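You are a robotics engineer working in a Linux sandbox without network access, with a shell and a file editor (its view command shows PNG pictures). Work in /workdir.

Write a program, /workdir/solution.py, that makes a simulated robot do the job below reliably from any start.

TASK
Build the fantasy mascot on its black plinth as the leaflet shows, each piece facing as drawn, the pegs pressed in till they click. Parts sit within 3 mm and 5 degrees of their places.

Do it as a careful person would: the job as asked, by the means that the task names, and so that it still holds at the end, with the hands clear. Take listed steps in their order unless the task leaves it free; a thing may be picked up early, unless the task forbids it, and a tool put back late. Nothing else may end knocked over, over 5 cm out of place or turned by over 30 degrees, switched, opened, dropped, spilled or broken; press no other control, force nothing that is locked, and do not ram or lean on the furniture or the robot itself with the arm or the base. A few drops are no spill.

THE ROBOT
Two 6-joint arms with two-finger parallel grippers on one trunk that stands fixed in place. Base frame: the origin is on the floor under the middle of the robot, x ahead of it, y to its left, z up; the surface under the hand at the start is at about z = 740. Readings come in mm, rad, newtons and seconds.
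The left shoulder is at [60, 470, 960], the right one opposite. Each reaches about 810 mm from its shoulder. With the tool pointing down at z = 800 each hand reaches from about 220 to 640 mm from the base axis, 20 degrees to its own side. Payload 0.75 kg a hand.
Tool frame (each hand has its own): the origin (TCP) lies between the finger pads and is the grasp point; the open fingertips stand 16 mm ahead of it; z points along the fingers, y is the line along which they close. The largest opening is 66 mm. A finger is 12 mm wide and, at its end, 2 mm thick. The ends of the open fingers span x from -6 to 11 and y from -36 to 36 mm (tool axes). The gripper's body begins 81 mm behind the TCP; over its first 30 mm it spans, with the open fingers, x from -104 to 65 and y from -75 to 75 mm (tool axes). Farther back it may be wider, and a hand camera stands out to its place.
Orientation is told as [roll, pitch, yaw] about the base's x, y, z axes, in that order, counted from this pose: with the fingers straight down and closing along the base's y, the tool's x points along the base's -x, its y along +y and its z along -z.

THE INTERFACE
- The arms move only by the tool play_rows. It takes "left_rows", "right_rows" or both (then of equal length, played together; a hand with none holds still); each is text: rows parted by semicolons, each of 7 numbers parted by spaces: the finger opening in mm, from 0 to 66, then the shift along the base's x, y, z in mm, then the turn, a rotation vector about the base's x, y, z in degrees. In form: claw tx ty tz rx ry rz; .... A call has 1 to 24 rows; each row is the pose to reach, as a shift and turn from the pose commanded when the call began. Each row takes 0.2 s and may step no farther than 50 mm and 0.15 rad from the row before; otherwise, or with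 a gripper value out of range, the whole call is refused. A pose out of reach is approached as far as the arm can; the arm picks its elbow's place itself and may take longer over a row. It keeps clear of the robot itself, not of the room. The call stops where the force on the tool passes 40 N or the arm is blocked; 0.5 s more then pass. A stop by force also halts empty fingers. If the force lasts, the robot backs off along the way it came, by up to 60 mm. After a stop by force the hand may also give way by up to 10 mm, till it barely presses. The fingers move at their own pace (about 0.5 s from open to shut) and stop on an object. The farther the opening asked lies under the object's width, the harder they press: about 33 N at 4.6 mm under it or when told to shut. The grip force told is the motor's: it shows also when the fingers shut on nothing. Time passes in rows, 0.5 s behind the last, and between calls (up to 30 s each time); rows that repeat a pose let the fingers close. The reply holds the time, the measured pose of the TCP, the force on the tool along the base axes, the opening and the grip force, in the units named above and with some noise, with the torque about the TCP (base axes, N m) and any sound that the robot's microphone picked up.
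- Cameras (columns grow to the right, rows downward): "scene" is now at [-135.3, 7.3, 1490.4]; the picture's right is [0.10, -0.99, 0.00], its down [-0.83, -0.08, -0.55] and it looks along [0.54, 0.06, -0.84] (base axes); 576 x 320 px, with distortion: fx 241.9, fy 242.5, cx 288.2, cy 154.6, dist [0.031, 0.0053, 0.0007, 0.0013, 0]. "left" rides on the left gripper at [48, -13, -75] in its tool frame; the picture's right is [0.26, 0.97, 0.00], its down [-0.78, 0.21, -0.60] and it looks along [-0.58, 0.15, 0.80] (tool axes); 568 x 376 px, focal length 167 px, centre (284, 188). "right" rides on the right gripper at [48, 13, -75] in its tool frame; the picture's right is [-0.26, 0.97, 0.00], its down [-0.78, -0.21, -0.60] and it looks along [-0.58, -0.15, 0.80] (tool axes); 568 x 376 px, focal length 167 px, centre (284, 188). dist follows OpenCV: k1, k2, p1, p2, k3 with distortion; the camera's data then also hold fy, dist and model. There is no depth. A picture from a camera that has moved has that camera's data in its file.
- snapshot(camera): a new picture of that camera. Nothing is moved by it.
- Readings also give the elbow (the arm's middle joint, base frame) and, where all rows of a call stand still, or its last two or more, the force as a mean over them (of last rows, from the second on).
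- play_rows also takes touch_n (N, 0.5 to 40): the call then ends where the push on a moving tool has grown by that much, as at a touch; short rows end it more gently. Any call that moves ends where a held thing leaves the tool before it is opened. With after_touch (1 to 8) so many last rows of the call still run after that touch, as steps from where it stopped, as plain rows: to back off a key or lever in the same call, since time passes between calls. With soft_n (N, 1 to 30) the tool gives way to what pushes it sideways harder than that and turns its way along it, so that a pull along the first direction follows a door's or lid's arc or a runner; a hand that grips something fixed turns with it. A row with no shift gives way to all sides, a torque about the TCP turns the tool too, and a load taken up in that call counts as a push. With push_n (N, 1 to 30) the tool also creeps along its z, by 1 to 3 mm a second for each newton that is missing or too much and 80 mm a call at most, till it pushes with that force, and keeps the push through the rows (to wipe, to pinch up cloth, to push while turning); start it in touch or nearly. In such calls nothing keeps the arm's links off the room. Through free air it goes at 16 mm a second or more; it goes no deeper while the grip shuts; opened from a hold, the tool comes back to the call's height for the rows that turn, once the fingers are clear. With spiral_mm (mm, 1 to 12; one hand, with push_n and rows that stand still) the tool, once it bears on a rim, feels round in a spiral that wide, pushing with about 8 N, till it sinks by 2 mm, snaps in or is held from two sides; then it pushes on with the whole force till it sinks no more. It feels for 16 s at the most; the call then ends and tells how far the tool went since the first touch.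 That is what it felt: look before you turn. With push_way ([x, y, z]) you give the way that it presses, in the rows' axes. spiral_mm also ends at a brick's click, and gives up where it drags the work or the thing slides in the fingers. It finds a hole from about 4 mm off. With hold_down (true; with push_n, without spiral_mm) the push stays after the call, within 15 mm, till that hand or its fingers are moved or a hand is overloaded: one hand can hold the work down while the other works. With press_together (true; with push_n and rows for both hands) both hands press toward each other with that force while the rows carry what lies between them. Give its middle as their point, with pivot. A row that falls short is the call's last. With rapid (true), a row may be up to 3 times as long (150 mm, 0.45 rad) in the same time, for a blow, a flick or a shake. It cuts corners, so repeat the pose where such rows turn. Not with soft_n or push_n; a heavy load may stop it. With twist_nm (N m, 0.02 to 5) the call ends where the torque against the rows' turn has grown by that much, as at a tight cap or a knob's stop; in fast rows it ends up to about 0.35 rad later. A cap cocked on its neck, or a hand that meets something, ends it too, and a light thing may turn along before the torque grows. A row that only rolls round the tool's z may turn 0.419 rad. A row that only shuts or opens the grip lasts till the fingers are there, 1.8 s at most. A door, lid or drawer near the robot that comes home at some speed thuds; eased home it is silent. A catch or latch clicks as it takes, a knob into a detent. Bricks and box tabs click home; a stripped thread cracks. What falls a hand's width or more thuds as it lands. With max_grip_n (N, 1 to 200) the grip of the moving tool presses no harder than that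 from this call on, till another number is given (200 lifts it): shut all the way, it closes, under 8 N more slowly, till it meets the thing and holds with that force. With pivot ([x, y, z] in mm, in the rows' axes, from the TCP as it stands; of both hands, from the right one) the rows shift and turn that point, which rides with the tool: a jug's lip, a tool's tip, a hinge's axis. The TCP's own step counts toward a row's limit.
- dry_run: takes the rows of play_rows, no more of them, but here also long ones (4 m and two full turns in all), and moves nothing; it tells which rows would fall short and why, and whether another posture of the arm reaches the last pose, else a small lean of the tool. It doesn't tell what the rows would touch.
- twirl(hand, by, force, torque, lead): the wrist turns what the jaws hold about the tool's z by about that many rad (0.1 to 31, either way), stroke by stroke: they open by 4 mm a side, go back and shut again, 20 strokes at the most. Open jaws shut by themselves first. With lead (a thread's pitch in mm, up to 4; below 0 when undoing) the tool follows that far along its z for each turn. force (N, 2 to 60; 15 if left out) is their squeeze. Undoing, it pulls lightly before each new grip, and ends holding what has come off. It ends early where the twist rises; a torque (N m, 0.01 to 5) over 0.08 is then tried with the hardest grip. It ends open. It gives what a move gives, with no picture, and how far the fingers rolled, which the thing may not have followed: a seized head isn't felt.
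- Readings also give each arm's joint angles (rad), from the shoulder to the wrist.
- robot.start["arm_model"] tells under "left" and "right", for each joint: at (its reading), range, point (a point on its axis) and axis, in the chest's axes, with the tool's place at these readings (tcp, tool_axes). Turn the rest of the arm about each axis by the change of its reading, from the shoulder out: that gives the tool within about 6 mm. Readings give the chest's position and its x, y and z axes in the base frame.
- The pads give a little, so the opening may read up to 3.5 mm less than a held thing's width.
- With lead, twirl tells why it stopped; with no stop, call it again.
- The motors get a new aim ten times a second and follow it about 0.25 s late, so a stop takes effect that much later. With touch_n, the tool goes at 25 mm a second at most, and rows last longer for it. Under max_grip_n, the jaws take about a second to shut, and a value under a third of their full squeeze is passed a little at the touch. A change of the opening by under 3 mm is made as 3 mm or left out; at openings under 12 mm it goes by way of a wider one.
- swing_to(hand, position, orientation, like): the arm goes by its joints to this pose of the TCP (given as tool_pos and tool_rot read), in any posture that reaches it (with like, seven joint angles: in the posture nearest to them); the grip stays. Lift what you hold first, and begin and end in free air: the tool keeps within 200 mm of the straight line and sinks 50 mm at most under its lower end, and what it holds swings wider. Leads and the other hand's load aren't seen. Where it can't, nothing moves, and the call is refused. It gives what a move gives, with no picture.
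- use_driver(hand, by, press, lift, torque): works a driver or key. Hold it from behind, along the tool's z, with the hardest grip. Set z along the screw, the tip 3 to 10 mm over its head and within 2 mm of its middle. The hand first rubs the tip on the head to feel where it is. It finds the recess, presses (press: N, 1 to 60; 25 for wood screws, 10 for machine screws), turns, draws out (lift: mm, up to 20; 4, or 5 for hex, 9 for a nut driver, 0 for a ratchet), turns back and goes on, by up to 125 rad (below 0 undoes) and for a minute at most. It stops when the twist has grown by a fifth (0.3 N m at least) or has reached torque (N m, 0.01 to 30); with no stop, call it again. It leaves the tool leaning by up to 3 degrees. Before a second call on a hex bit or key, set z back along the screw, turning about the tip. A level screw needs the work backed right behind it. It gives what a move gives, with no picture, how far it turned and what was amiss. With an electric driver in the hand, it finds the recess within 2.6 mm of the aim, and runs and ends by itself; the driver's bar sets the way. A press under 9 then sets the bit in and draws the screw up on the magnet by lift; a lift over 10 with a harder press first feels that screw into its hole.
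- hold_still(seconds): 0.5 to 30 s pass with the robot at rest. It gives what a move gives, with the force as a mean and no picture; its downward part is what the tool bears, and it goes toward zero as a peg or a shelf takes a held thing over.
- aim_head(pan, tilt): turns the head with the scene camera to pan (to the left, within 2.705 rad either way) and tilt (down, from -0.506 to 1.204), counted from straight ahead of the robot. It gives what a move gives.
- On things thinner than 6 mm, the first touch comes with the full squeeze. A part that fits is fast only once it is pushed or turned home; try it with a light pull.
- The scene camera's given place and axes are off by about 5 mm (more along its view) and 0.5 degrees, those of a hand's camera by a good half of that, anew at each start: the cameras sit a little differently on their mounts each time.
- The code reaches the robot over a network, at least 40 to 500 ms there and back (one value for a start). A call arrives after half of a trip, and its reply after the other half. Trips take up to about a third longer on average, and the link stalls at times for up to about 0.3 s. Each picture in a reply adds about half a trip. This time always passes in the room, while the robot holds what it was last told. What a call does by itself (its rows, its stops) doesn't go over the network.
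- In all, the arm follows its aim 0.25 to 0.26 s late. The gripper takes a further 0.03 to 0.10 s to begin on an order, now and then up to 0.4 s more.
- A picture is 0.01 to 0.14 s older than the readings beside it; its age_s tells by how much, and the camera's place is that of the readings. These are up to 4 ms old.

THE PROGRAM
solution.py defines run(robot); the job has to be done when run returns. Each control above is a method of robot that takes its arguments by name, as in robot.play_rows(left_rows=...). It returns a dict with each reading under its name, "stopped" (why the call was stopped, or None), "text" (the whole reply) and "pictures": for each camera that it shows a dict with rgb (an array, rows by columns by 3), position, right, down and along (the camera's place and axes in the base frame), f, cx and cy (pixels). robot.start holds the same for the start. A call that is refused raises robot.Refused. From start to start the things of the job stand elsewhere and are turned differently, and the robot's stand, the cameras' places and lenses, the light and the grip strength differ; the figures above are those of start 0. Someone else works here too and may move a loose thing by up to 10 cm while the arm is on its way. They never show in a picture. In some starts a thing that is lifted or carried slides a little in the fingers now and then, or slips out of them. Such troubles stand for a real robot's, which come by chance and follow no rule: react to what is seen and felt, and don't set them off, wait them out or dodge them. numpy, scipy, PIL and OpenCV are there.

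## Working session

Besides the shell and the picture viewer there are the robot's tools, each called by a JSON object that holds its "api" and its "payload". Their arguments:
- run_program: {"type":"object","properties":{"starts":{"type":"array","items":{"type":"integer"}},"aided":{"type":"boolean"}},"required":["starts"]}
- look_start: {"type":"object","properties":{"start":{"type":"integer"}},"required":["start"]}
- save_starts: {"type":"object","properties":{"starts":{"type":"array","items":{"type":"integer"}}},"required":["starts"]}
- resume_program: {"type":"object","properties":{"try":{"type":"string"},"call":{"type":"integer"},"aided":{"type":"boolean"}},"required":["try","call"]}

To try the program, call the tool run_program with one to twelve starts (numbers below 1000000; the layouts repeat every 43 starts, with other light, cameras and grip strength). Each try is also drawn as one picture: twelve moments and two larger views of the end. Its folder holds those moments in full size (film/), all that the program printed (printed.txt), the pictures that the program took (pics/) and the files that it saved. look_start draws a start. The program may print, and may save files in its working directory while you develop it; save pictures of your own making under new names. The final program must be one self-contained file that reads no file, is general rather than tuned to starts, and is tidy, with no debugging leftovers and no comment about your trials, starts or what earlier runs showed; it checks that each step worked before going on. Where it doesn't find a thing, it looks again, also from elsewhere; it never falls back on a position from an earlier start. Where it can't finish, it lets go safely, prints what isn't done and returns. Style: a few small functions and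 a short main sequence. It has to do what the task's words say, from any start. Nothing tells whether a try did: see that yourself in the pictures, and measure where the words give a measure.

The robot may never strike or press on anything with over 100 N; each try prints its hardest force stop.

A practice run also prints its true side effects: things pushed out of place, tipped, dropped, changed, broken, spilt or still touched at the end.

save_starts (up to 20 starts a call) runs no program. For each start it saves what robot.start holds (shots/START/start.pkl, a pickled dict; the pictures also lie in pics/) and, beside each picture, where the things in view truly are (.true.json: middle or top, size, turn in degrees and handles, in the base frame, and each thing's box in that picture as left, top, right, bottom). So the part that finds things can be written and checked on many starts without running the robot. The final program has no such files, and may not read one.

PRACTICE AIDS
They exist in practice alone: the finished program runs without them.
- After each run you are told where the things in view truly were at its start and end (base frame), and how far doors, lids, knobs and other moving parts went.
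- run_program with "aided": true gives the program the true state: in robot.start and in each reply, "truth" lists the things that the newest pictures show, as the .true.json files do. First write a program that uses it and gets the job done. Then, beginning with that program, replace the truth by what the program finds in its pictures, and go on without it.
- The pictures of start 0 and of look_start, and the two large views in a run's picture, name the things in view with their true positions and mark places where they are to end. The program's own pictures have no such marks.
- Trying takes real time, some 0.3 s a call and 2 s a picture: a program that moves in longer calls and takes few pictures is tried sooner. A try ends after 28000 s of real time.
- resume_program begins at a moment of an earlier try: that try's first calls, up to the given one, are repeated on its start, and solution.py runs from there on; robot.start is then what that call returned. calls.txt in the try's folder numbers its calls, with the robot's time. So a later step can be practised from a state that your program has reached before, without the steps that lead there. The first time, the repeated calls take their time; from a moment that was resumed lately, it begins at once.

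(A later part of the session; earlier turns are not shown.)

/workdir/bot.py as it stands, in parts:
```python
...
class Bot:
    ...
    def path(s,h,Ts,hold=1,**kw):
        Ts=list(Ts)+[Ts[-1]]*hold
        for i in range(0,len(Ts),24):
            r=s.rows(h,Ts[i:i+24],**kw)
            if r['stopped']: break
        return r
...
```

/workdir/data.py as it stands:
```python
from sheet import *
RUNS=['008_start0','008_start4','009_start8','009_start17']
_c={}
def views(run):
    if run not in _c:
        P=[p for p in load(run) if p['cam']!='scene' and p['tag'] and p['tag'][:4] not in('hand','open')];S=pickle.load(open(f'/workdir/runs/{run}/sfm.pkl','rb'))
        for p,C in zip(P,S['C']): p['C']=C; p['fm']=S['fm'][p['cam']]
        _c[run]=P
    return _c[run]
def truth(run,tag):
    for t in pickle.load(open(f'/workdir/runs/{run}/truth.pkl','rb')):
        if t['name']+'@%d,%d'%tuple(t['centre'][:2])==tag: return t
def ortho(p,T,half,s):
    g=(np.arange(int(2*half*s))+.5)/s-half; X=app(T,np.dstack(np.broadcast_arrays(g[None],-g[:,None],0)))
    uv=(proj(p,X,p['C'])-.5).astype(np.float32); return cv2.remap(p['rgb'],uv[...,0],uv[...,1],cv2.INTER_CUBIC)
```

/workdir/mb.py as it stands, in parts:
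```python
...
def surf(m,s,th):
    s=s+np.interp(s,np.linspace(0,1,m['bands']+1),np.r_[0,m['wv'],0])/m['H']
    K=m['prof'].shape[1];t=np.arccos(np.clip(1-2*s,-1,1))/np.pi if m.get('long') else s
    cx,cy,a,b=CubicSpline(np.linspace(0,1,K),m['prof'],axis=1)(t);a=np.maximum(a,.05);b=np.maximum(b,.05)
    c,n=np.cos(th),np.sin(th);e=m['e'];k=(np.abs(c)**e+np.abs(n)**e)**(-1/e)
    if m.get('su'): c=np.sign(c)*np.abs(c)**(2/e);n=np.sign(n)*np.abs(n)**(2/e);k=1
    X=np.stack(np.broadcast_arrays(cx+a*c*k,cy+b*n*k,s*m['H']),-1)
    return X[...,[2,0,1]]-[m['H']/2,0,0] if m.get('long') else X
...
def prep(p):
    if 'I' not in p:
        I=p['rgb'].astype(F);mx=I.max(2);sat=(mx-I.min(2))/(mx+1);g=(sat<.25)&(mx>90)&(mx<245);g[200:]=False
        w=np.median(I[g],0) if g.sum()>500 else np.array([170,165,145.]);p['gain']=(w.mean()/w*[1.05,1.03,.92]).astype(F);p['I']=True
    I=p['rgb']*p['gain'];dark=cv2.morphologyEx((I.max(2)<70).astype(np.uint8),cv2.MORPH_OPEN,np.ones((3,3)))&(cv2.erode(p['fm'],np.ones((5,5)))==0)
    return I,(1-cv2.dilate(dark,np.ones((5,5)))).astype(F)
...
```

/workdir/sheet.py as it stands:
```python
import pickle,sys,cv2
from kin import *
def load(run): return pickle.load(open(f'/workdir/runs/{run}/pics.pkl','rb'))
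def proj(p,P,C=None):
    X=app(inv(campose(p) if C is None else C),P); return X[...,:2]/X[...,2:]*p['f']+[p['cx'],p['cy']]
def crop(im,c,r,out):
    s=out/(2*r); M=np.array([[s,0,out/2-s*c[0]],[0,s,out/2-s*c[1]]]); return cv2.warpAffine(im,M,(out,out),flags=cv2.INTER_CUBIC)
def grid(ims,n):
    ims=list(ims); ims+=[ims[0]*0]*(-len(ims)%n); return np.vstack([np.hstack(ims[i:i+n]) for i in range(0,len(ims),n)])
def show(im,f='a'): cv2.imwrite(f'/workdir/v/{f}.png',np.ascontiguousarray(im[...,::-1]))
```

View /workdir/v/a.png

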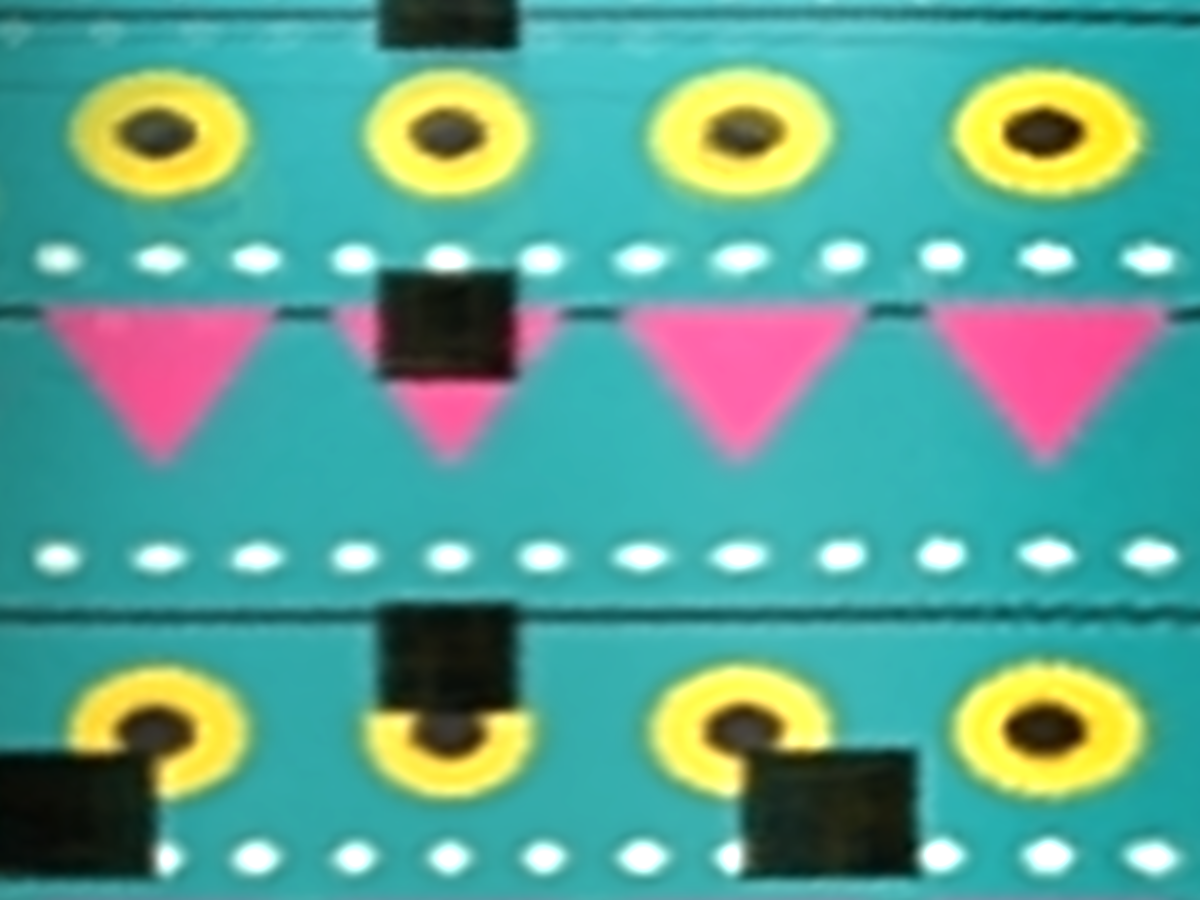

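```bash
mkdir -p /workdir/src; cd /workdir; export OMP_NUM_THREADS=1 OPENBLAS_NUM_THREADS=1
cat > src/a_geo.py <<'E'
"""Builds the fantasy mascot on its plinth.

Every piece has a painted 3D model that is fitted to the pictures of the hand cameras. A piece is
picked up, handed over where the first grasp does not suit its seat, steered over its hole while
the other hand watches, pressed home and checked. Lengths are in mm, poses are 4x4 matrices.
"""
from functools import lru_cache

import cv2
import numpy as np
from scipy.interpolate import CubicSpline
from scipy.optimize import least_squares
from scipy.sparse import csc_matrix
from scipy.spatial import ConvexHull, cKDTree
from scipy.spatial.transform import Rotation

# ---------------------------------------------------------------- geometry

UP = np.array([0., 0., 1.])
DOWN = np.diag([-1., 1., -1.])


def turn(vector):
    return Rotation.from_rotvec(vector).as_matrix()


def turn_of(R):
    return Rotation.from_matrix(R).as_rotvec()


def pose(R=np.eye(3), p=(0, 0, 0)):
    R, p = np.asarray(R), np.asarray(p)
    T = np.zeros(np.broadcast_shapes(R.shape[:-2], p.shape[:-1]) + (4, 4))
    T[..., :3, :3], T[..., :3, 3], T[..., 3, 3] = R, p, 1
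    return T


def shift(x=0., y=0., z=0.):
    return pose(p=(x, y, z))


def inv(T):
    return np.linalg.inv(T)


def apply(T, points):
    points = np.asarray(points)
    place = T[..., None, :3, 3] if points.ndim > 1 else T[..., :3, 3]
    return points @ np.swapaxes(T[..., :3, :3], -1, -2) + place


def norm(v):
    return np.linalg.norm(v, axis=-1)


def unit(v):
    return v / (norm(v)[..., None] + 1e-12)


def step_pose(d):
    return pose(turn(d[..., 3:]), d[..., :3])


def step_of(T):
    return np.concatenate([T[..., :3, 3], turn_of(T[..., :3, :3])], -1)


def adjoint(T):
    R = T[:3, :3]
    return np.block([[R, np.cross(T[:3, 3], R.T).T], [np.zeros((3, 3)), R]])


def weight(mm, rad):
    return np.diag([mm ** -2.] * 3 + [rad ** -2.] * 3)


def box(xs, ys, zs):
    return np.array([[x, y, z] for x in xs for y in ys for z in zs], float)


def planes_of(corners):
    return np.unique(ConvexHull(corners).equations.round(4), axis=0)
E
cat > src/c_model.py <<'E'
# ---------------------------------------------------------------- models of the pieces


def paint(part, v, u):
    """The folk pattern: rows of eyes and of triangles, parted by dots and lines."""
    band = np.floor(v * part['bands'])
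    y, x = v * part['bands'] - band, u % 1 - .5
    eye = (part['bands'] - band) % 2 == 1
    ground, ring, triangle = part['colours']
    out = np.zeros(y.shape + (3,), np.float32) + COLOUR[ground]
    for k, colour in part.get('caps', ()):
        out[band == k] = COLOUR[colour]
    out[np.hypot((y - .16) / .05, (u * 3 % 1 - .5) / .25) < 1] = COLOUR['white']
    out[eye & (np.hypot((y - .572) / .217, x / .305) < 1)] = COLOUR[ring]
    out[eye & (np.hypot((y - .572) / .087, x / .135) < 1)] = COLOUR['black']
    out[np.abs(y - .968) < .02] = COLOUR['black']
    out[~eye & (np.abs(x) < .74 * (y - .452))] = COLOUR[triangle]
    return out


def skin(part, v, u):
    """Points of the lofted skin, v along it and u (in repeats of the pattern) round it."""
    rings = np.array(part['rings'], float)
    x, y, z, a, b, lean = CubicSpline(np.linspace(0, 1, rings.shape[1]), rings, axis=1)(v)
    angle = 2 * np.pi * (u + part['phase']) / part['repeats']
    across, along = np.maximum(a, .05) * np.cos(angle), np.maximum(b, .05) * np.sin(angle)
    if part.get('lying'):
        return np.stack(np.broadcast_arrays(x, y + across, z + along), -1)
    return np.stack(np.broadcast_arrays(x + across, y + along, z + across * lean / 20), -1)


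def facets(grid):
    """Middles and area normals of a grid's cells."""
    a, b, c, d = grid[:-1, :-1], grid[:-1, 1:], grid[1:, 1:], grid[1:, :-1]
    return ((a + b + c + d) / 4).reshape(-1, 3), np.cross(b - d, c - a).reshape(-1, 3) / 2


def spacing(part, step):
    v = np.linspace(0, 1, 100)
    grid = skin(part, v[:, None], np.linspace(0, part['repeats'], 25)[None])
    length = np.r_[0, np.cumsum(norm(np.diff(grid, axis=0)).max(1))]
    girth = norm(np.diff(grid, axis=1)).max() * 24
    rows = np.interp(np.linspace(0, length[-1], int(length[-1] / step) + 2), length, v)
    return rows, np.linspace(0, part['repeats'], int(girth / step) + 7)


def decorate(part, points, colours):
    """Paints the holes, and the head's eyes and mouth."""
    x, y, z = np.moveaxis(points, -1, 0)
    for hx, hy, side, width in part.get('holes', ()):
        inside = np.maximum(np.abs(x - hx), np.abs(y - hy)) < width / 2
        colours[inside & ((z - z.mean()) * side > 0)] = COLOUR['hole']
    for sx, sz, a, b, colour in part.get('spots', ()):
        colours[np.hypot((x - sx) / a, (z - sz) / b) < 1] = COLOUR[colour]
    return colours


def peg_grid(x, y, z0, z1, width, step):
    n = int(8 / step) + 1
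    a, one = np.linspace(-1, 1, n + 1)[:-1], np.ones(n)
    square = np.r_[np.c_[a, -one], np.c_[one, a], np.c_[-a, one], np.c_[-one, -a], [[-1, -1]]]
    way = np.sign(z1 - z0)
    z = np.r_[np.linspace(z0, z1 - 2 * way, 2 * n + 1), z1 - way, [z1] * (n // 2 + 2)]
    r = np.r_[[width / 2] * (2 * n + 1), width / 2 - .5, np.linspace(width / 2 - 1, 0, n // 2 + 2)]
    grid = np.dstack([r[:, None, None] * square + [x, y], z[:, None] + 0 * square[:, 0]])
    return grid[::int(way)]


def loft_cloud(part, step, v, u):
    fine_v, fine_u = (np.interp((np.arange(3 * len(a) - 3) + .5) / 3, np.arange(len(a)), a) for a in (v, u))
    colours = paint(part, *np.broadcast_arrays(fine_v[:, None], fine_u[None]))
    if 'holes' in part:
        colours = decorate(part, skin(part, fine_v[:, None], fine_u[None]), colours)
    colours = cv2.resize(colours, (len(u) - 1, len(v) - 1), interpolation=cv2.INTER_AREA)
    grid = skin(part, v[:, None], u[None])
    k = np.linspace(0, 1, len(u) // 7 + 2)[:, None, None]
    low, high = grid[0].mean(0), grid[-1].mean(0)
    faces = [(grid, colours.reshape(-1, 3)), (low + k * (grid[0] - low), COLOUR[part['colours'][0]]),
             (high + k[::-1] * (grid[-1] - high), COLOUR[part['colours'][0]])]
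    faces += [(peg_grid(*peg, step), COLOUR['wood']) for peg in part.get('pegs', ())]
    return join_faces(faces)


def join_faces(faces):
    cells = [facets(grid) for grid, _ in faces]
    colours = [np.broadcast_to(colour, cell[0].shape) for cell, (_, colour) in zip(cells, faces)]
    return [np.vstack(a).astype(np.float32) for a in (*zip(*cells), colours)]


def plinth_cloud(step):
    """The plinth's top with its ovals, holes and arrow."""
    nx, ny = int(210 / step), int(110 / step)
    x, y = np.meshgrid((np.arange(3 * nx) + .5) * 70 / nx - 105, (np.arange(3 * ny) + .5) * 110 / 3 / ny - 55)
    y = np.abs(y)
    colours = np.zeros(x.shape + (3,), np.float32) + COLOUR['slate']
    for oval, hole, colour in ((-48.4, -44, 'violet'), (37.7, 42, 'orange')):
        colours[np.hypot((x - oval) / 19, (y - 17) / 12.5) < 1] = COLOUR[colour]
        colours[np.maximum(np.abs(x - hole), np.abs(y - 17)) < 4.6] = COLOUR['hole']
    colours[(x < -73) & (y < .65 * (x + 95))] = COLOUR['yellow']
    colours = cv2.resize(colours, (nx, ny), interpolation=cv2.INTER_AREA)
    x, y = np.meshgrid(np.linspace(-105, 105, nx + 1), np.linspace(-55, 55, ny + 1))
    points, normals, colours = join_faces([(np.dstack([x, y, 0 * x]), colours.reshape(-1, 3))])
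    keep = (points[:, 0] > -101) & (points[:, 0] < 66) & (np.abs(points[:, 1]) < 39)
    return points[keep], normals[keep], colours[keep]


def part_of(kind):
    """The model of a kind of piece; a right one is the left one mirrored."""
    part = dict(PARTS[kind.replace('right', 'left')])
    if kind.startswith('right'):
        part['rings'] = np.array(part['rings']) * [[1], [-1], [1], [1], [1], [1]]
        part['phase'] = part['right phase']
    return part


@lru_cache(maxsize=60)
def cloud(kind, step):
    """Points, area normals and colours of a piece, about a step apart."""
    if kind == 'plinth':
        return plinth_cloud(step)
    part = part_of(kind)
    return loft_cloud(part, step, *spacing(part, step))
E
cat > src/d_compare.py <<'E'
# ---------------------------------------------------------------- comparing models with pictures


def blur(image, sigma):
    return cv2.GaussianBlur(image, (0, 0), sigma, borderType=cv2.BORDER_REPLICATE)


def grow(image, size):
    return cv2.dilate(image, np.ones((size, size)))


def shrink(image, size):
    return cv2.erode(image, np.ones((size, size)))


def splat(points, normals, f, centre, shape):
    """Sparse matrix that spreads the visible points over the pixels, and which points these are."""
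    h, w = shape
    z = np.maximum(points[:, 2], 1)
    area = -np.einsum('ij,ij->i', points, normals) * f * f / z ** 3
    u, v = points[:, 0] / z * f + centre[0], points[:, 1] / z * f + centre[1]
    i = np.flatnonzero((area > 0) & (z > 10) & (u > 0) & (u < w - 1) & (v > 0) & (v < h - 1))
    pixel = (v[i] + .5).astype(int) * w + (u[i] + .5).astype(int)
    nearest = np.full(h * w, 1e9, np.float32)
    np.minimum.at(nearest, pixel, z[i])
    i = i[z[i] < nearest[pixel] + 5 + 3 * z[i] / f]
    (a, u), (b, v) = np.modf(u[i]), np.modf(v[i])
    shares = np.stack([(1 - a) * (1 - b), a * (1 - b), (1 - a) * b, a * b], 1) * area[i, None]
    pixels = (v * w + u).astype(np.int32)[:, None] + np.array([0, 1, w, w + 1], np.int32)
    return csc_matrix((shares.ravel(), pixels.ravel(), np.arange(len(i) + 1) * 4), (h * w, len(i))), i


def render(model, points, normals, f, centre, shape):
    """Colours, cover and depth of a model."""
    spread, i = splat(points, normals, f, centre, shape)
    sums = (spread @ np.c_[model[2][i], np.ones(len(i), np.float32), points[i, 2]]).reshape(*shape, 5)
    sums = sums.astype(np.float32)
    cover = np.minimum(sums[..., 3], 1)
    cover[shrink((cover > .3).astype(np.uint8), 3) > 0] = 1
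    colours = sums[..., :3] * (cover / (sums[..., 3] + 1e-6))[..., None]
    depth = np.maximum(blur(sums[..., 4], 1.5) / (blur(sums[..., 3], 1.5) + 1e-9), 10)
    return colours, cover, depth, (spread, i, sums[..., 3])


def backdrop(image, cover):
    """What lies behind a piece, carried in from the dull pixels round it."""
    top = image.max(2)
    trust = (grow(cover, 3) < .05) * (.01 + np.exp(-((top - image.min(2)) / (top + 10) / .35) ** 2))
    both = np.dstack([image * trust[..., None], trust]).astype(np.float32)
    both = blur(both, 1.5) + .01 * blur(both, 4)
    return both[..., :3] / (both[..., 3:] + 1e-12)


def light(colours, seen, trust):
    """The model's colours in the shading and the colour cast of the picture."""
    shade = blur((seen * colours).sum(2) * trust, 3) / (blur((colours ** 2).sum(2) * trust, 3) + 1e-3)
    inside = trust > .5
    usual = max(np.median(shade[inside]), .25)
    lit = np.clip(shade, .4 * usual, 2 * usual)[..., None] * colours
    a, b = lit[inside], seen[inside]
    ridge = np.eye(3) * (a * a).sum() * .015
    return lit @ np.linalg.solve(a.T @ a + ridge, a.T @ b + ridge).astype(np.float32)


def compare(view, model, T, scale, outline=True):
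    """Normal equations for a step of the pose T (in the camera's frame), the misfit and the pixel count."""
    R, place = T[:3, :3].astype(np.float32), T[:3, 3].astype(np.float32)
    points = model[0] @ R.T + place
    image, front = view.level(scale)
    f, centre = view.f / scale, view.centre / scale - .5
    uv = points[::7, :2] / np.maximum(points[::7, 2:], 10) * f + centre
    low = np.maximum(uv.min(0).astype(int) - 6, 0)
    high = np.minimum(uv.max(0).astype(int) + 7, image.shape[1::-1])
    if (high - low).min() < 10:
        return None
    window = np.s_[low[1]:high[1], low[0]:high[0]]
    image, front, centre = image[window], front[window], centre - low
    colours, cover, depth, extra = render(model, points, model[1] @ R.T, f, centre, front.shape)
    free = (front > depth - 1.5) & (outline | (shrink(cover, 5) > .99))
    free[:3] = free[-3:] = free[:, :3] = free[:, -3:] = False
    behind = backdrop(image, cover)
    colours, cover, image = blur(colours, .7), blur(cover, .7), blur(image, .7)
    if (cover * free > .5).sum() < 15:
        return None
    behind *= (1 - cover)[..., None]
    expected = light(colours, image - behind, cover * free) + behind
    level = blur(expected.mean(2), 2)[..., None] + 20
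    residual = (image - expected) / level
    y, x = np.nonzero((cover > .03) & free)
    error = blur((residual ** 2).sum(2) * free, 1)[y, x]
    usual = np.median(error) + 2e-3
    trust = .35 / np.sqrt(usual + error / 3)
    gx, gy = (cv2.Sobel(expected + image, -1, *d, ksize=1)[y, x] / 4 / level[y, x] for d in ((1, 0), (0, 1)))
    ray = np.c_[(x - centre[0]) / f, (y - centre[1]) / f, np.ones(len(x))]
    z = depth[y, x]
    slope = np.stack([gx, gy, -gx * ray[:, :1] - gy * ray[:, 1:2]], 2) * (f / z * trust)[:, None, None] @ R
    J = -np.concatenate([slope, np.cross(((ray * z[:, None] - place) @ R)[:, None], slope)], 2).reshape(-1, 6)
    r = (residual[y, x] * trust[:, None]).ravel()
    if view.hook: return view.hook(locals())  # DEV
    return J.T @ J, J.T @ r, np.sqrt(np.minimum(error, 1).mean()), len(y)
E
cat > mb2.py <<'E'
# model fitting with the run-time renderer
from data import *
import copy,seed,mb
_kin=dict(globals())
F=np.float32
COLOUR=dict(purple=(90,40,150),violet=(130,80,195),pink=(220,55,140),yellow=(230,185,30),orange=(220,100,30),teal=(25,135,145),red=(180,30,30),blue=(35,60,160),green=(50,140,50),white=(220,220,205),black=(30,28,35),wood=(195,165,120),hole=(10,9,8),slate=(50,48,58))
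import os
if os.path.exists('/workdir/models/colour.pkl'): COLOUR.update(pickle.load(open('/workdir/models/colour.pkl','rb')))
PARTS={}
for f in('a_geo','c_model','d_compare'): exec(open(f'/workdir/src/{f}.py').read())
class View:
    hook=None
    def __init__(s,p):
        I,M=mb.prep(p);s.p=p;s.f=p['f'];s.centre=np.array([p['cx'],p['cy']]);s.C=p['C'];s.M=M.astype(np.uint8)
    def level(s,sc):
        I=s.p['rgb']*s.p['gain'];M=s.M.astype(F)
        if sc>1: I,M=(cv2.resize(a,None,fx=1/sc,fy=1/sc,interpolation=cv2.INTER_AREA) for a in(I,M))
        return I,np.where(shrink(M,3)>.9,1e4,0).astype(F)
def mirror(m): return dict(m,rings=np.array(m['rings'])*[[1],[-1],[1],[1],[1],[1]],phase=m['right phase'])
def getp(m): return np.r_[np.ravel(m['rings']),m['phase'],m.get('right phase',0),np.ravel(m.get('pegs',[]))]
def setp(m,x):
    m=dict(m);n=np.size(m['rings']);m['rings']=x[:n].reshape(6,-1).copy();m['phase']=x[n]
    if 'right phase' in m: m['right phase']=x[n+1]
    if 'pegs' in m:
        m['pegs']=x[n+2:].reshape(-1,5).copy()
        for p in m['pegs']: p[2]=m['rings'][2,0 if p[3]<0 else -1]
    return m
def free(m,fixed=()):
    K=np.shape(m['rings'])[1];f=np.ones((6,K),bool)
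    if 'right phase' not in m: f[1]=False
    if m.get('lying'): f[5]=False;f[[0,2],K//2]=False
    else:
        f[[0,1,2,5],0]=False
        if 'lean' in fixed or not m.get('leans'): f[5]=False
        f[0,0]=bool(len(m.get('pegs',[])))
    pg=np.zeros((len(m.get('pegs',[])),5),bool);pg[:,3:]=True;pg[1:,0]=True
    if 'pegw' in fixed: pg[:,4]=False
    if 'pegs' in fixed: pg[:]=False
    return np.flatnonzero(np.r_[f.ravel(),'ph' not in fixed,'ph' not in fixed and 'right phase' in m,pg.ravel()])
def geo(m,d,lay):
    g=globals();p,dd=g['paint'],g['decorate'];g['paint']=lambda part,v,u:np.zeros((1,1,3),F);m={k:v for k,v in m.items() if k!='holes'}
    try: return loft_cloud(m,d,*lay)[0]
    finally: g['paint']=p
def hooker(flows):
    def hook(L):
        J,r,y,x=L['J'],L['r'],L['y'],L['x']
        if flows is not None:
            S,i,w=L['extra'];h_,w_=w.shape;fl=(S@flows[i].reshape(len(i),-1)).reshape(h_,w_,-1).astype(F);k=fl.shape[2]
            fl=np.dstack([blur(np.ascontiguousarray(fl[...,a:a+120]),1) for a in range(0,k,120)])[y,x]/(blur(np.ascontiguousarray(w),1)[y,x,None]+1e-6)
            J=np.c_[J,-(L['slope'].astype(F)@fl.reshape(len(y),3,-1)).reshape(len(J),-1)]
        return J.T@J,J.T@r,np.sqrt(np.minimum(L['error'],1).mean()),len(y)
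    return hook
def size(m):
    G=skin(m,np.linspace(0,1,150)[:,None],np.linspace(0,m['repeats'],97)[None]-m['phase']).reshape(-1,3)
    return np.vstack([G]+[[[x+s*w/2,y+s*w/2,z1] for s in(-1,1)] for x,y,z0,z1,w in m.get('pegs',[])])
def joint(m,insts,scales,shape=True,fixed=(),sig=(.5,.003),smooth=1.,verbose=True):
    for sc in scales:
        x=getp(m);fr=free(m,fixed) if shape else np.array([],int);ns=len(fr);n=ns+6*len(insts);H=np.zeros((n,n));g=np.zeros(n);back=[];errs=[];cache={};mid=size(m).mean(0);big=np.ptp(size(m),axis=0).max()
        for a,it in enumerate(insts):
            get=mirror if it.get('mir') else (lambda mm:mm)
            for v,p in enumerate(it['views']):
                T0=inv(p.C)@it['T'];dv=it.setdefault('d',{}).get(v,np.zeros(6));Tc=T0@step_pose(dv)
                zc=max(apply(Tc,mid)[2],45);s2=sc*(2 if big/zc>1.1 and sc<2 else 1);lv=np.round(2*np.log2(zc/167*s2*.6));key=(lv,bool(it.get('mir')))
                if key not in cache:
                    d=2**(lv/2);lay=spacing(m,d);cl=loft_cloud(get(m),d,*lay);fl=None
                    if shape:
                        fl=np.zeros(cl[0].shape+(ns,),F)
                        for j,k in enumerate(fr): y=x.copy();y[k]+=.01;fl[...,j]=(geo(get(setp(m,y)),d,lay)-cl[0])*100
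                    if len(cache)>3: cache.pop(next(iter(cache)))
                    cache[key]=cl,fl
                p.hook=hooker(cache[key][1]);o=compare(p,cache[key][0],Tc,s2);p.hook=None
                if o is None: continue
                Hv,gv,e,cnt=o;errs.append(e);it.setdefault('err',{})[v]=e;Ad=adjoint(T0);Pw=Ad.T@weight(*it.get('sig',sig))@Ad;Pw/=1+dv@Pw@dv/20
                ix=np.r_[ns+6*a+np.arange(6),np.arange(ns)].astype(int);Vi=np.linalg.inv(Hv[:6,:6]+Pw);b=gv[:6]-Pw@dv
                H[np.ix_(ix,ix)]+=Hv-Hv[:,:6]@Vi@Hv[:6];g[ix]+=gv-Hv[:,:6]@Vi@b;back.append((it,v,dv,Vi,b,Hv[:6],ix))
        if shape:
            K=np.shape(m['rings'])[1];D=np.kron(np.diag([1,1,1.5,1,1,3]),np.diff(np.eye(K),3,axis=0));D=np.c_[D,np.zeros((len(D),len(x)-6*K))]*smooth
            H[:ns,:ns]+=D[:,fr].T@D[:,fr]+np.eye(ns)*2;g[:ns]-=D[:,fr].T@(D@x)
            sz=lambda y:np.ptp(size(setp(m,y)),axis=0);s0=sz(x);Js=np.array([(sz(x+.01*np.eye(len(x))[k])-s0)*100 for k in fr]).T;ws=np.array(m.get('ws',[1,1,1]))/.15**2
            H[:ns,:ns]+=Js.T*ws@Js;g[:ns]+=Js.T*ws@(m['size']-s0)
        for a,it in enumerate(insts):
            if 't' in it:
                t=it['t']
                def ang(T):
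                    dy=(np.degrees(np.arctan2(T[1,0],T[0,0]))-t['yaw']+180)%360-180
                    return np.r_[dy*np.hypot(T[0,0],T[1,0])*.7,np.degrees(T[2,:2]) if t['tilt']<3 else [np.degrees(np.arccos(T[2,2]))-t['tilt'],0]]*3
                r0=ang(it['T']);Ja=np.array([(ang(it['T']@step_pose(e*1e-3))-r0)*1e3 for e in np.eye(6)]).T;k=slice(ns+6*a,ns+6*a+6);H[k,k]+=Ja.T@Ja;g[k]-=Ja.T@r0
        d=np.linalg.solve(H+1e-3*np.eye(n),g)*1.3
        x[fr]+=np.clip(d[:ns],-2,2);m.update(setp(m,x))
        for a,it in enumerate(insts): it['T']=it['T']@step_pose(d[ns+6*a:][:6])
        for it,v,dv,Vi,b,Hx,ix in back: it['d'][v]=dv+Vi@(b-Hx@d[ix])
        if verbose: print('%d:%.3f/%.2f'%(sc,np.median(errs),np.abs(d[:ns]).max() if shape else 0),end=' ',flush=True)
    return np.mean(errs) if errs else 9
def tc(it,v): return inv(it['views'][v].C)@it['T']@step_pose(it.get('d',{}).get(v,np.zeros(6)))
def unwrap(m,insts,h=260,w=360,raw=False):
    acc=np.zeros((h,w,3));ws=np.zeros((h,w))
    for it in insts:
        mm=mirror(m) if it.get('mir') else m
        P,N=facets(skin(mm,np.linspace(0,1,h+1)[:,None],np.linspace(0,mm['repeats'],w+1)[None]-(mm['phase'] if raw else 0)))
        for v,p in enumerate(it['views']):
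            Tc=tc(it,v);X=apply(Tc,P);cs=np.maximum(-(unit(X)*(unit(N)@Tc[:3,:3].T)).sum(1)-.15,0);I,Z=p.level(1)
            uv=(X[:,:2]/np.maximum(X[:,2:],1)*p.f+p.centre-.5).reshape(h,w,2).astype(F)
            wt=((cs*100/np.maximum(X[:,2],30))**4*(X[:,2]>10)).reshape(h,w)*(cv2.remap(Z,uv[...,0],uv[...,1],0)>X[:,2].reshape(h,w)-1.5)
            acc+=cv2.remap(I,uv[...,0],uv[...,1],cv2.INTER_CUBIC)*wt[...,None];ws+=wt
    return np.clip(acc/(ws[...,None]+1e-4),0,255).astype(np.uint8)[::-1].copy()
def overlay(m,it,v,size=260):
    p=it['views'][v];mm=mirror(m) if it.get('mir') else m;p.hook=lambda L:(L['image'],L['expected']*(.5+.5*L['free'][...,None]));o=compare(p,loft_cloud(mm,.33,*spacing(mm,.33)),tc(it,v),1);p.hook=None
    if o is None: return [np.zeros((size,size,3),np.uint8)]*2
    h,w=o[0].shape[:2];return [crop(np.clip(a,0,255).astype(np.uint8),(w/2,h/2),max(h,w)/2,size) for a in o[:2]]
def store(name,m,insts): pickle.dump((m,[{k:v for k,v in it.items() if k!='views'} for it in insts]),open(f'/workdir/models/n_{name}.pkl','wb'))
def attach(insts):
    for it in insts: it['views']=[View(p) for p in views(it['run']) if p['tag']==it['tag']]
    return insts
def fetch(name):
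    m,insts=pickle.load(open(f'/workdir/models/n_{name}.pkl','rb'));return m,attach(insts)
NAMES={'front leg':'front leg','big hind leg':'hind leg','ruffed neck':'neck','curved tail':'tail','tail flame':'flame','back spine':'spine','horn':'left horn','ear':'left ear','wing':'left wing','mascot head':'head','mascot body':'body'}
def phase(m,insts,reps):
    out=[]
    for mir in(False,True):
        L=[it for it in insts if bool(it['mir'])==mir]
        if not L: continue
        U=[unwrap(m,[it],140,240,True).astype(F) for it in L];best=[];base=np.array(COLOUR[m['colours'][0]])
        U=[(blur(x,1)/(blur(x,1).sum(2,keepdims=True)+40)-base/(base.sum()+40))*(x.sum(2,keepdims=True)>60) for x in U]
        for rep in(reps if not mir else [m['repeats']]):
            for ph in np.arange(0,1,1/16):
                v,u=np.meshgrid((139.5-np.arange(140))/140,(np.arange(240)+.5)/240*rep-ph,indexing='ij');A=blur(paint(m,v,u),1);A=A/(A.sum(2,keepdims=True)+40);A-=A.mean(1,keepdims=True)
                best.append((sum((x*A).sum() for x in U),rep,ph))
        _,rep,ph=max(best);m['repeats']=rep;m['right phase' if mir else 'phase']=ph;out.append([(r,int(max(b[0] for b in best if b[1]==r))) for r in sorted({b[1] for b in best})]+[ph])
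    return out
E
cat > conv.py <<'E'
from mb2 import *
for old in list(NAMES)[int(sys.argv[1])::2]:
    o,insts=seed.fetch(old);name=NAMES[old];long=o.get('long');bands={'body':11}.get(name,{'head':7}.get(name,o['bands']));K=2*bands+1 if long else max(2*bands+1,9) if 'leg' not in name and name!='neck' else 3*bands+1
    s=np.linspace(0,1,400);G=mb.surf(o,s[:,None],np.arange(4)[None]*np.pi/2);c=G.mean(1);a=norm(G[:,0]-G[:,2])/2;b=norm(G[:,1]-G[:,3])/2
    if long:
        a=np.maximum(a,1);b=np.maximum(b,1);L=np.r_[0,np.cumsum(np.hypot(np.diff(c[:,0]),np.diff((a+b)/2)))];s2=L/L[-1]
    else: s2=s
    rings=np.array([np.interp(np.linspace(0,1,K),s2,r) for r in(*c.T,a,b,0*a)])
    m=dict(rings=rings,bands=bands,repeats=o['rep'],phase=o['ph']%1,colours=o['col'],size=np.array(insts[0]['t']['size']))
    if long: m['lying']=True
    if name=='body': m['caps']=[(0,'yellow'),(1,'yellow'),(10,'pink')]
    if name=='head': m['ws']=[1,0,1]
    if name in('tail','left horn'): m['leans']=True
    if o.get('mir'): m['right phase']=o.get('ph2',o['ph'])%1
    if o['pegs']: m['pegs']=np.array([[x,y,o['H'] if j else 0,o['H']+L if j else -L,w] for j,(x,y,L,w) in enumerate(o['pegs'])])
    attach(insts)
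    for it in insts: it['d']={}
    print(name,[(it['t']['tilt'],it['mir']) for it in insts]);joint(m,insts,[4,2,2],fixed=('lean','pegs'),sig=(.3,.0015));print(phase(m,insts,range(max(2,m['repeats']-2),m['repeats']+3)))
    joint(m,insts,[2,2,2,2],sig=(.3,.0015));print(phase(m,insts,range(max(2,m['repeats']-2),m['repeats']+3)));joint(m,insts,[2,1,1,1,1],sig=(.3,.0015))
    print('\n ',np.ptp(size(m),axis=0).round(1),m['size'],round(m['phase'],2),np.round(m.get('pegs',[]),1).tolist(),np.round([np.median(list(it['err'].values())) for it in insts],2),flush=True);store(name,m,insts)
E
(timeout 570 python conv.py 0 > /tmp/o0 2>&1 & timeout 570 python conv.py 1 > /tmp/o1 2>&1; wait); cat /tmp/o0 /tmp/o1
```

```text
front leg [(90, False), (90, False), (90, False), (90, False), (90, False)]
4:0.217/1.80 2:0.223/2.20 2:0.176/0.79 [[(2, 209), (3, 356), (4, 775), (5, 458), (6, 115), np.float64(0.6875)]]
2:0.167/0.52 2:0.165/0.29 2:0.164/0.15 2:0.164/0.48 [[(2, 187), (3, 393), (4, 768), (5, 423), (6, 103), np.float64(0.6875)]]
2:0.164/0.14 1:0.202/1.16 1:0.188/0.39 1:0.185/0.32 1:0.185/0.24 
  [31.5 16.  81.5] [32. 18. 82.] 0.7 [[0.0, 0.0, 0.0, -11.8, 6.2], [-0.6, 0.0, 58.9, 69.7, 6.8]] [0.19 0.18 0.21 0.19 0.17]
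neck [(59, False), (59, False), (59, False)]
4:0.195/1.38 2:0.187/1.42 2:0.167/0.88 [[(6, 28), (7, 239), (8, 426), (9, 243), (10, 36), np.float64(0.0)]]
2:0.163/1.11 2:0.162/0.78 2:0.156/0.73 2:0.154/0.72 [[(6, 26), (7, 242), (8, 432), (9, 243), (10, 36), np.float64(0.0)]]
2:0.154/0.72 1:0.200/1.62 1:0.194/1.52 1:0.192/0.74 1:0.191/0.57 
  [38.5 41.4 67.5] [38. 42. 68.] 0.02 [[0.0, 0.0, 0.0, -16.0, 7.0], [-7.1, 0.0, 40.0, 51.5, 5.8]] [0.19 0.2  0.18]
flame [(94, False), (94, False)]
4:0.183/2.79 2:0.183/0.91 2:0.161/0.43 [[(3, 21), (4, 32), (5, 47), (6, 16), (7, 3), np.float64(0.0)]]
2:0.160/0.33 2:0.158/0.21 2:0.155/0.24 2:0.155/0.29 [[(3, 24), (4, 35), (5, 52), (6, 15), (7, 4), np.float64(0.0)]]
2:0.154/0.19 1:0.171/1.16 1:0.160/1.14 1:0.156/0.39 1:0.155/0.31 
  [31.1 16.  48. ] [31. 16. 48.] 0.0 [] [0.16 0.15]
left horn [(100, False), (82, True), (100, False), (100, False), (82, True)]
4:0.173/2.67 2:0.233/0.90 2:0.182/1.23 [[(2, 72), (3, 260), (4, 276), (5, 123), np.float64(0.8125)], [(4, 78), np.float64(0.8125)]]
2:0.178/1.12 2:0.165/0.70 2:0.164/0.50 2:0.163/0.44 [[(2, 144), (3, 227), (4, 352), (5, 150), (6, 27), np.float64(0.8125)], [(4, 91), np.float64(0.8125)]]
2:0.164/0.42 1:0.234/0.83 1:0.209/0.81 1:0.206/1.18 1:0.204/0.36 
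  [27.1 19.8 62.6] [27. 20. 63.] 0.79 [[0.0, 0.0, 0.0, -13.4, 5.0]] [0.2  0.18 0.17 0.23 0.25]
left wing [(89, False), (75, False), (75, False), (75, False), (112, True)]
4:0.150/4.13 2:0.139/1.61 2:0.124/0.93 [[(7, 16), (8, 170), (9, 252), (10, 105), (11, 7), np.float64(0.75)], [(9, 53), np.float64(0.8125)]]
2:0.118/1.24 2:0.116/1.07 2:0.114/1.38 2:0.114/1.37 [[(7, 12), (8, 182), (9, 263), (10, 112), (11, 10), np.float64(0.75)], [(9, 53), np.float64(0.8125)]]
2:0.115/0.85 1:0.138/1.26 1:0.134/0.56 1:0.136/0.64 1:0.133/0.40 
  [ 74.7  40.7 110.3] [ 75.  41. 111.] 0.76 [[0.0, 0.0, 0.0, -16.2, 4.4]] [0.12 0.13 0.13 0.14 0.14]
body [(0, False)]
4:0.355/1.44 2:0.446/1.20 2:0.399/1.27 [[(10, 42), (11, 54), (12, 58), (13, 128), (14, 68), np.float64(0.75)]]
2:0.319/1.19 2:0.269/1.61 2:0.263/1.18 2:0.257/1.62 [[(11, 45), (12, 96), (13, 169), (14, 59), (15, 13), np.float64(0.75)]]
2:0.254/1.67 1:0.254/1.92 1:0.253/1.79 1:0.254/1.90 1:0.254/1.60 
  [170.   59.8  68.7] [170.  58.  66.] 0.74 [] [0.25]
hind leg [(89, False), (89, False), (89, False), (89, False), (89, False)]
4:0.253/2.30 2:0.249/2.35 2:0.208/1.39 [[(4, 183), (5, 731), (6, 1403), (7, 675), (8, 57), np.float64(0.75)]]
2:0.187/1.61 2:0.175/0.54 2:0.173/0.23 2:0.170/0.12 [[(4, 200), (5, 763), (6, 1445), (7, 655), (8, 28), np.float64(0.75)]]
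2:0.173/0.13 1:0.215/0.88 1:0.204/0.16 1:0.195/0.09 1:0.194/0.10 
  [42.4 15.9 81.6] [43. 20. 82.] 0.76 [[0.0, 0.0, 0.0, -11.9, 5.8], [-0.5, 0.0, 58.9, 69.8, 6.1]] [0.19 0.18 0.21 0.21 0.18]
tail [(93, False), (93, False)]
4:0.242/1.11 2:0.287/0.76 2:0.247/0.32 [[(2, 52), (3, 50), (4, 147), (5, 69), (6, 26), np.float64(0.1875)]]
2:0.241/0.91 2:0.239/0.51 2:0.235/0.30 2:0.233/0.18 [[(2, 54), (3, 56), (4, 146), (5, 68), (6, 27), np.float64(0.1875)]]
2:0.239/0.16 1:0.282/0.69 1:0.267/0.54 1:0.253/0.30 1:0.251/0.12 
  [38.1 17.  92.4] [38. 18. 92.] 0.26 [[0.0, 0.0, 0.0, -16.5, 6.0], [24.7, 0.0, 65.4, 75.9, 4.0]] [0.25 0.25]
spine [(1, False), (1, False)]
4:0.146/0.76 2:0.166/1.19 2:0.164/1.51 [[(2, 111), (3, 41), (4, 469), (5, 84), (6, 39), np.float64(0.0)]]
2:0.153/1.06 2:0.158/0.95 2:0.153/1.02 2:0.158/1.04 [[(2, 106), (3, 44), (4, 479), (5, 77), (6, 41), np.float64(0.0)]]
2:0.153/1.08 1:0.207/1.01 1:0.179/0.46 1:0.173/0.40 1:0.169/0.32 
  [18.   9.3 44. ] [18.  9. 44.] -0.0 [[0.0, 0.0, 0.0, -13.1, 5.2]] [0.17 0.17]
left ear [(103, True), (103, False), (103, True), (103, False)]
4:0.190/2.30 2:0.219/0.98 2:0.195/0.82 [[(2, 174), (3, 492), (4, 186), (5, 81), np.float64(0.0)], [(3, 514), np.float64(0.0)]]
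2:0.193/0.79 2:0.190/1.05 2:0.190/1.09 2:0.188/0.97 [[(2, 202), (3, 508), (4, 184), (5, 81), np.float64(0.0)], [(3, 532), np.float64(0.0)]]
2:0.188/0.75 1:0.284/0.67 1:0.262/0.57 1:0.248/0.84 1:0.234/0.54 
  [16.  27.4 52.9] [16. 27. 53.] 0.03 [[0.0, 0.0, 0.0, -13.8, 3.7]] [0.22 0.23 0.24 0.22]
head [(0, False), (0, False)]
4:0.310/1.63 2:0.321/1.39 2:0.279/1.03 [[(8, 23), (9, 133), (10, 254), (11, 153), (12, 18), np.float64(0.75)]]
2:0.272/0.90 2:0.270/1.85 2:0.260/1.47 2:0.258/1.27 [[(8, 29), (9, 154), (10, 285), (11, 166), (12, 18), np.float64(0.75)]]
2:0.258/0.38 1:0.300/1.80 1:0.296/0.79 1:0.295/0.75 1:0.295/0.48 
  [86.9 50.6 41.7] [87. 50. 43.] 0.74 [] [0.29 0.3 ]
```

```bash
cd /workdir; export OMP_NUM_THREADS=1 OPENBLAS_NUM_THREADS=1
cat > unw.py <<'E'
from mb2 import *
ims=[]
for name in (sys.argv[1:] or NAMES.values()):
    m,insts=fetch(name);u=unwrap(m,[it for it in insts if not it['mir']],200,300);cv2.putText(u,name,(3,14),0,.5,(255,255,255),1);ims.append(np.hstack([u,*overlay(m,insts[0],0,200),overlay(m,insts[-1],5,200)[0]]))
show(grid(ims,2))
E
timeout 300 python unw.py
```

```text
(no output)
```

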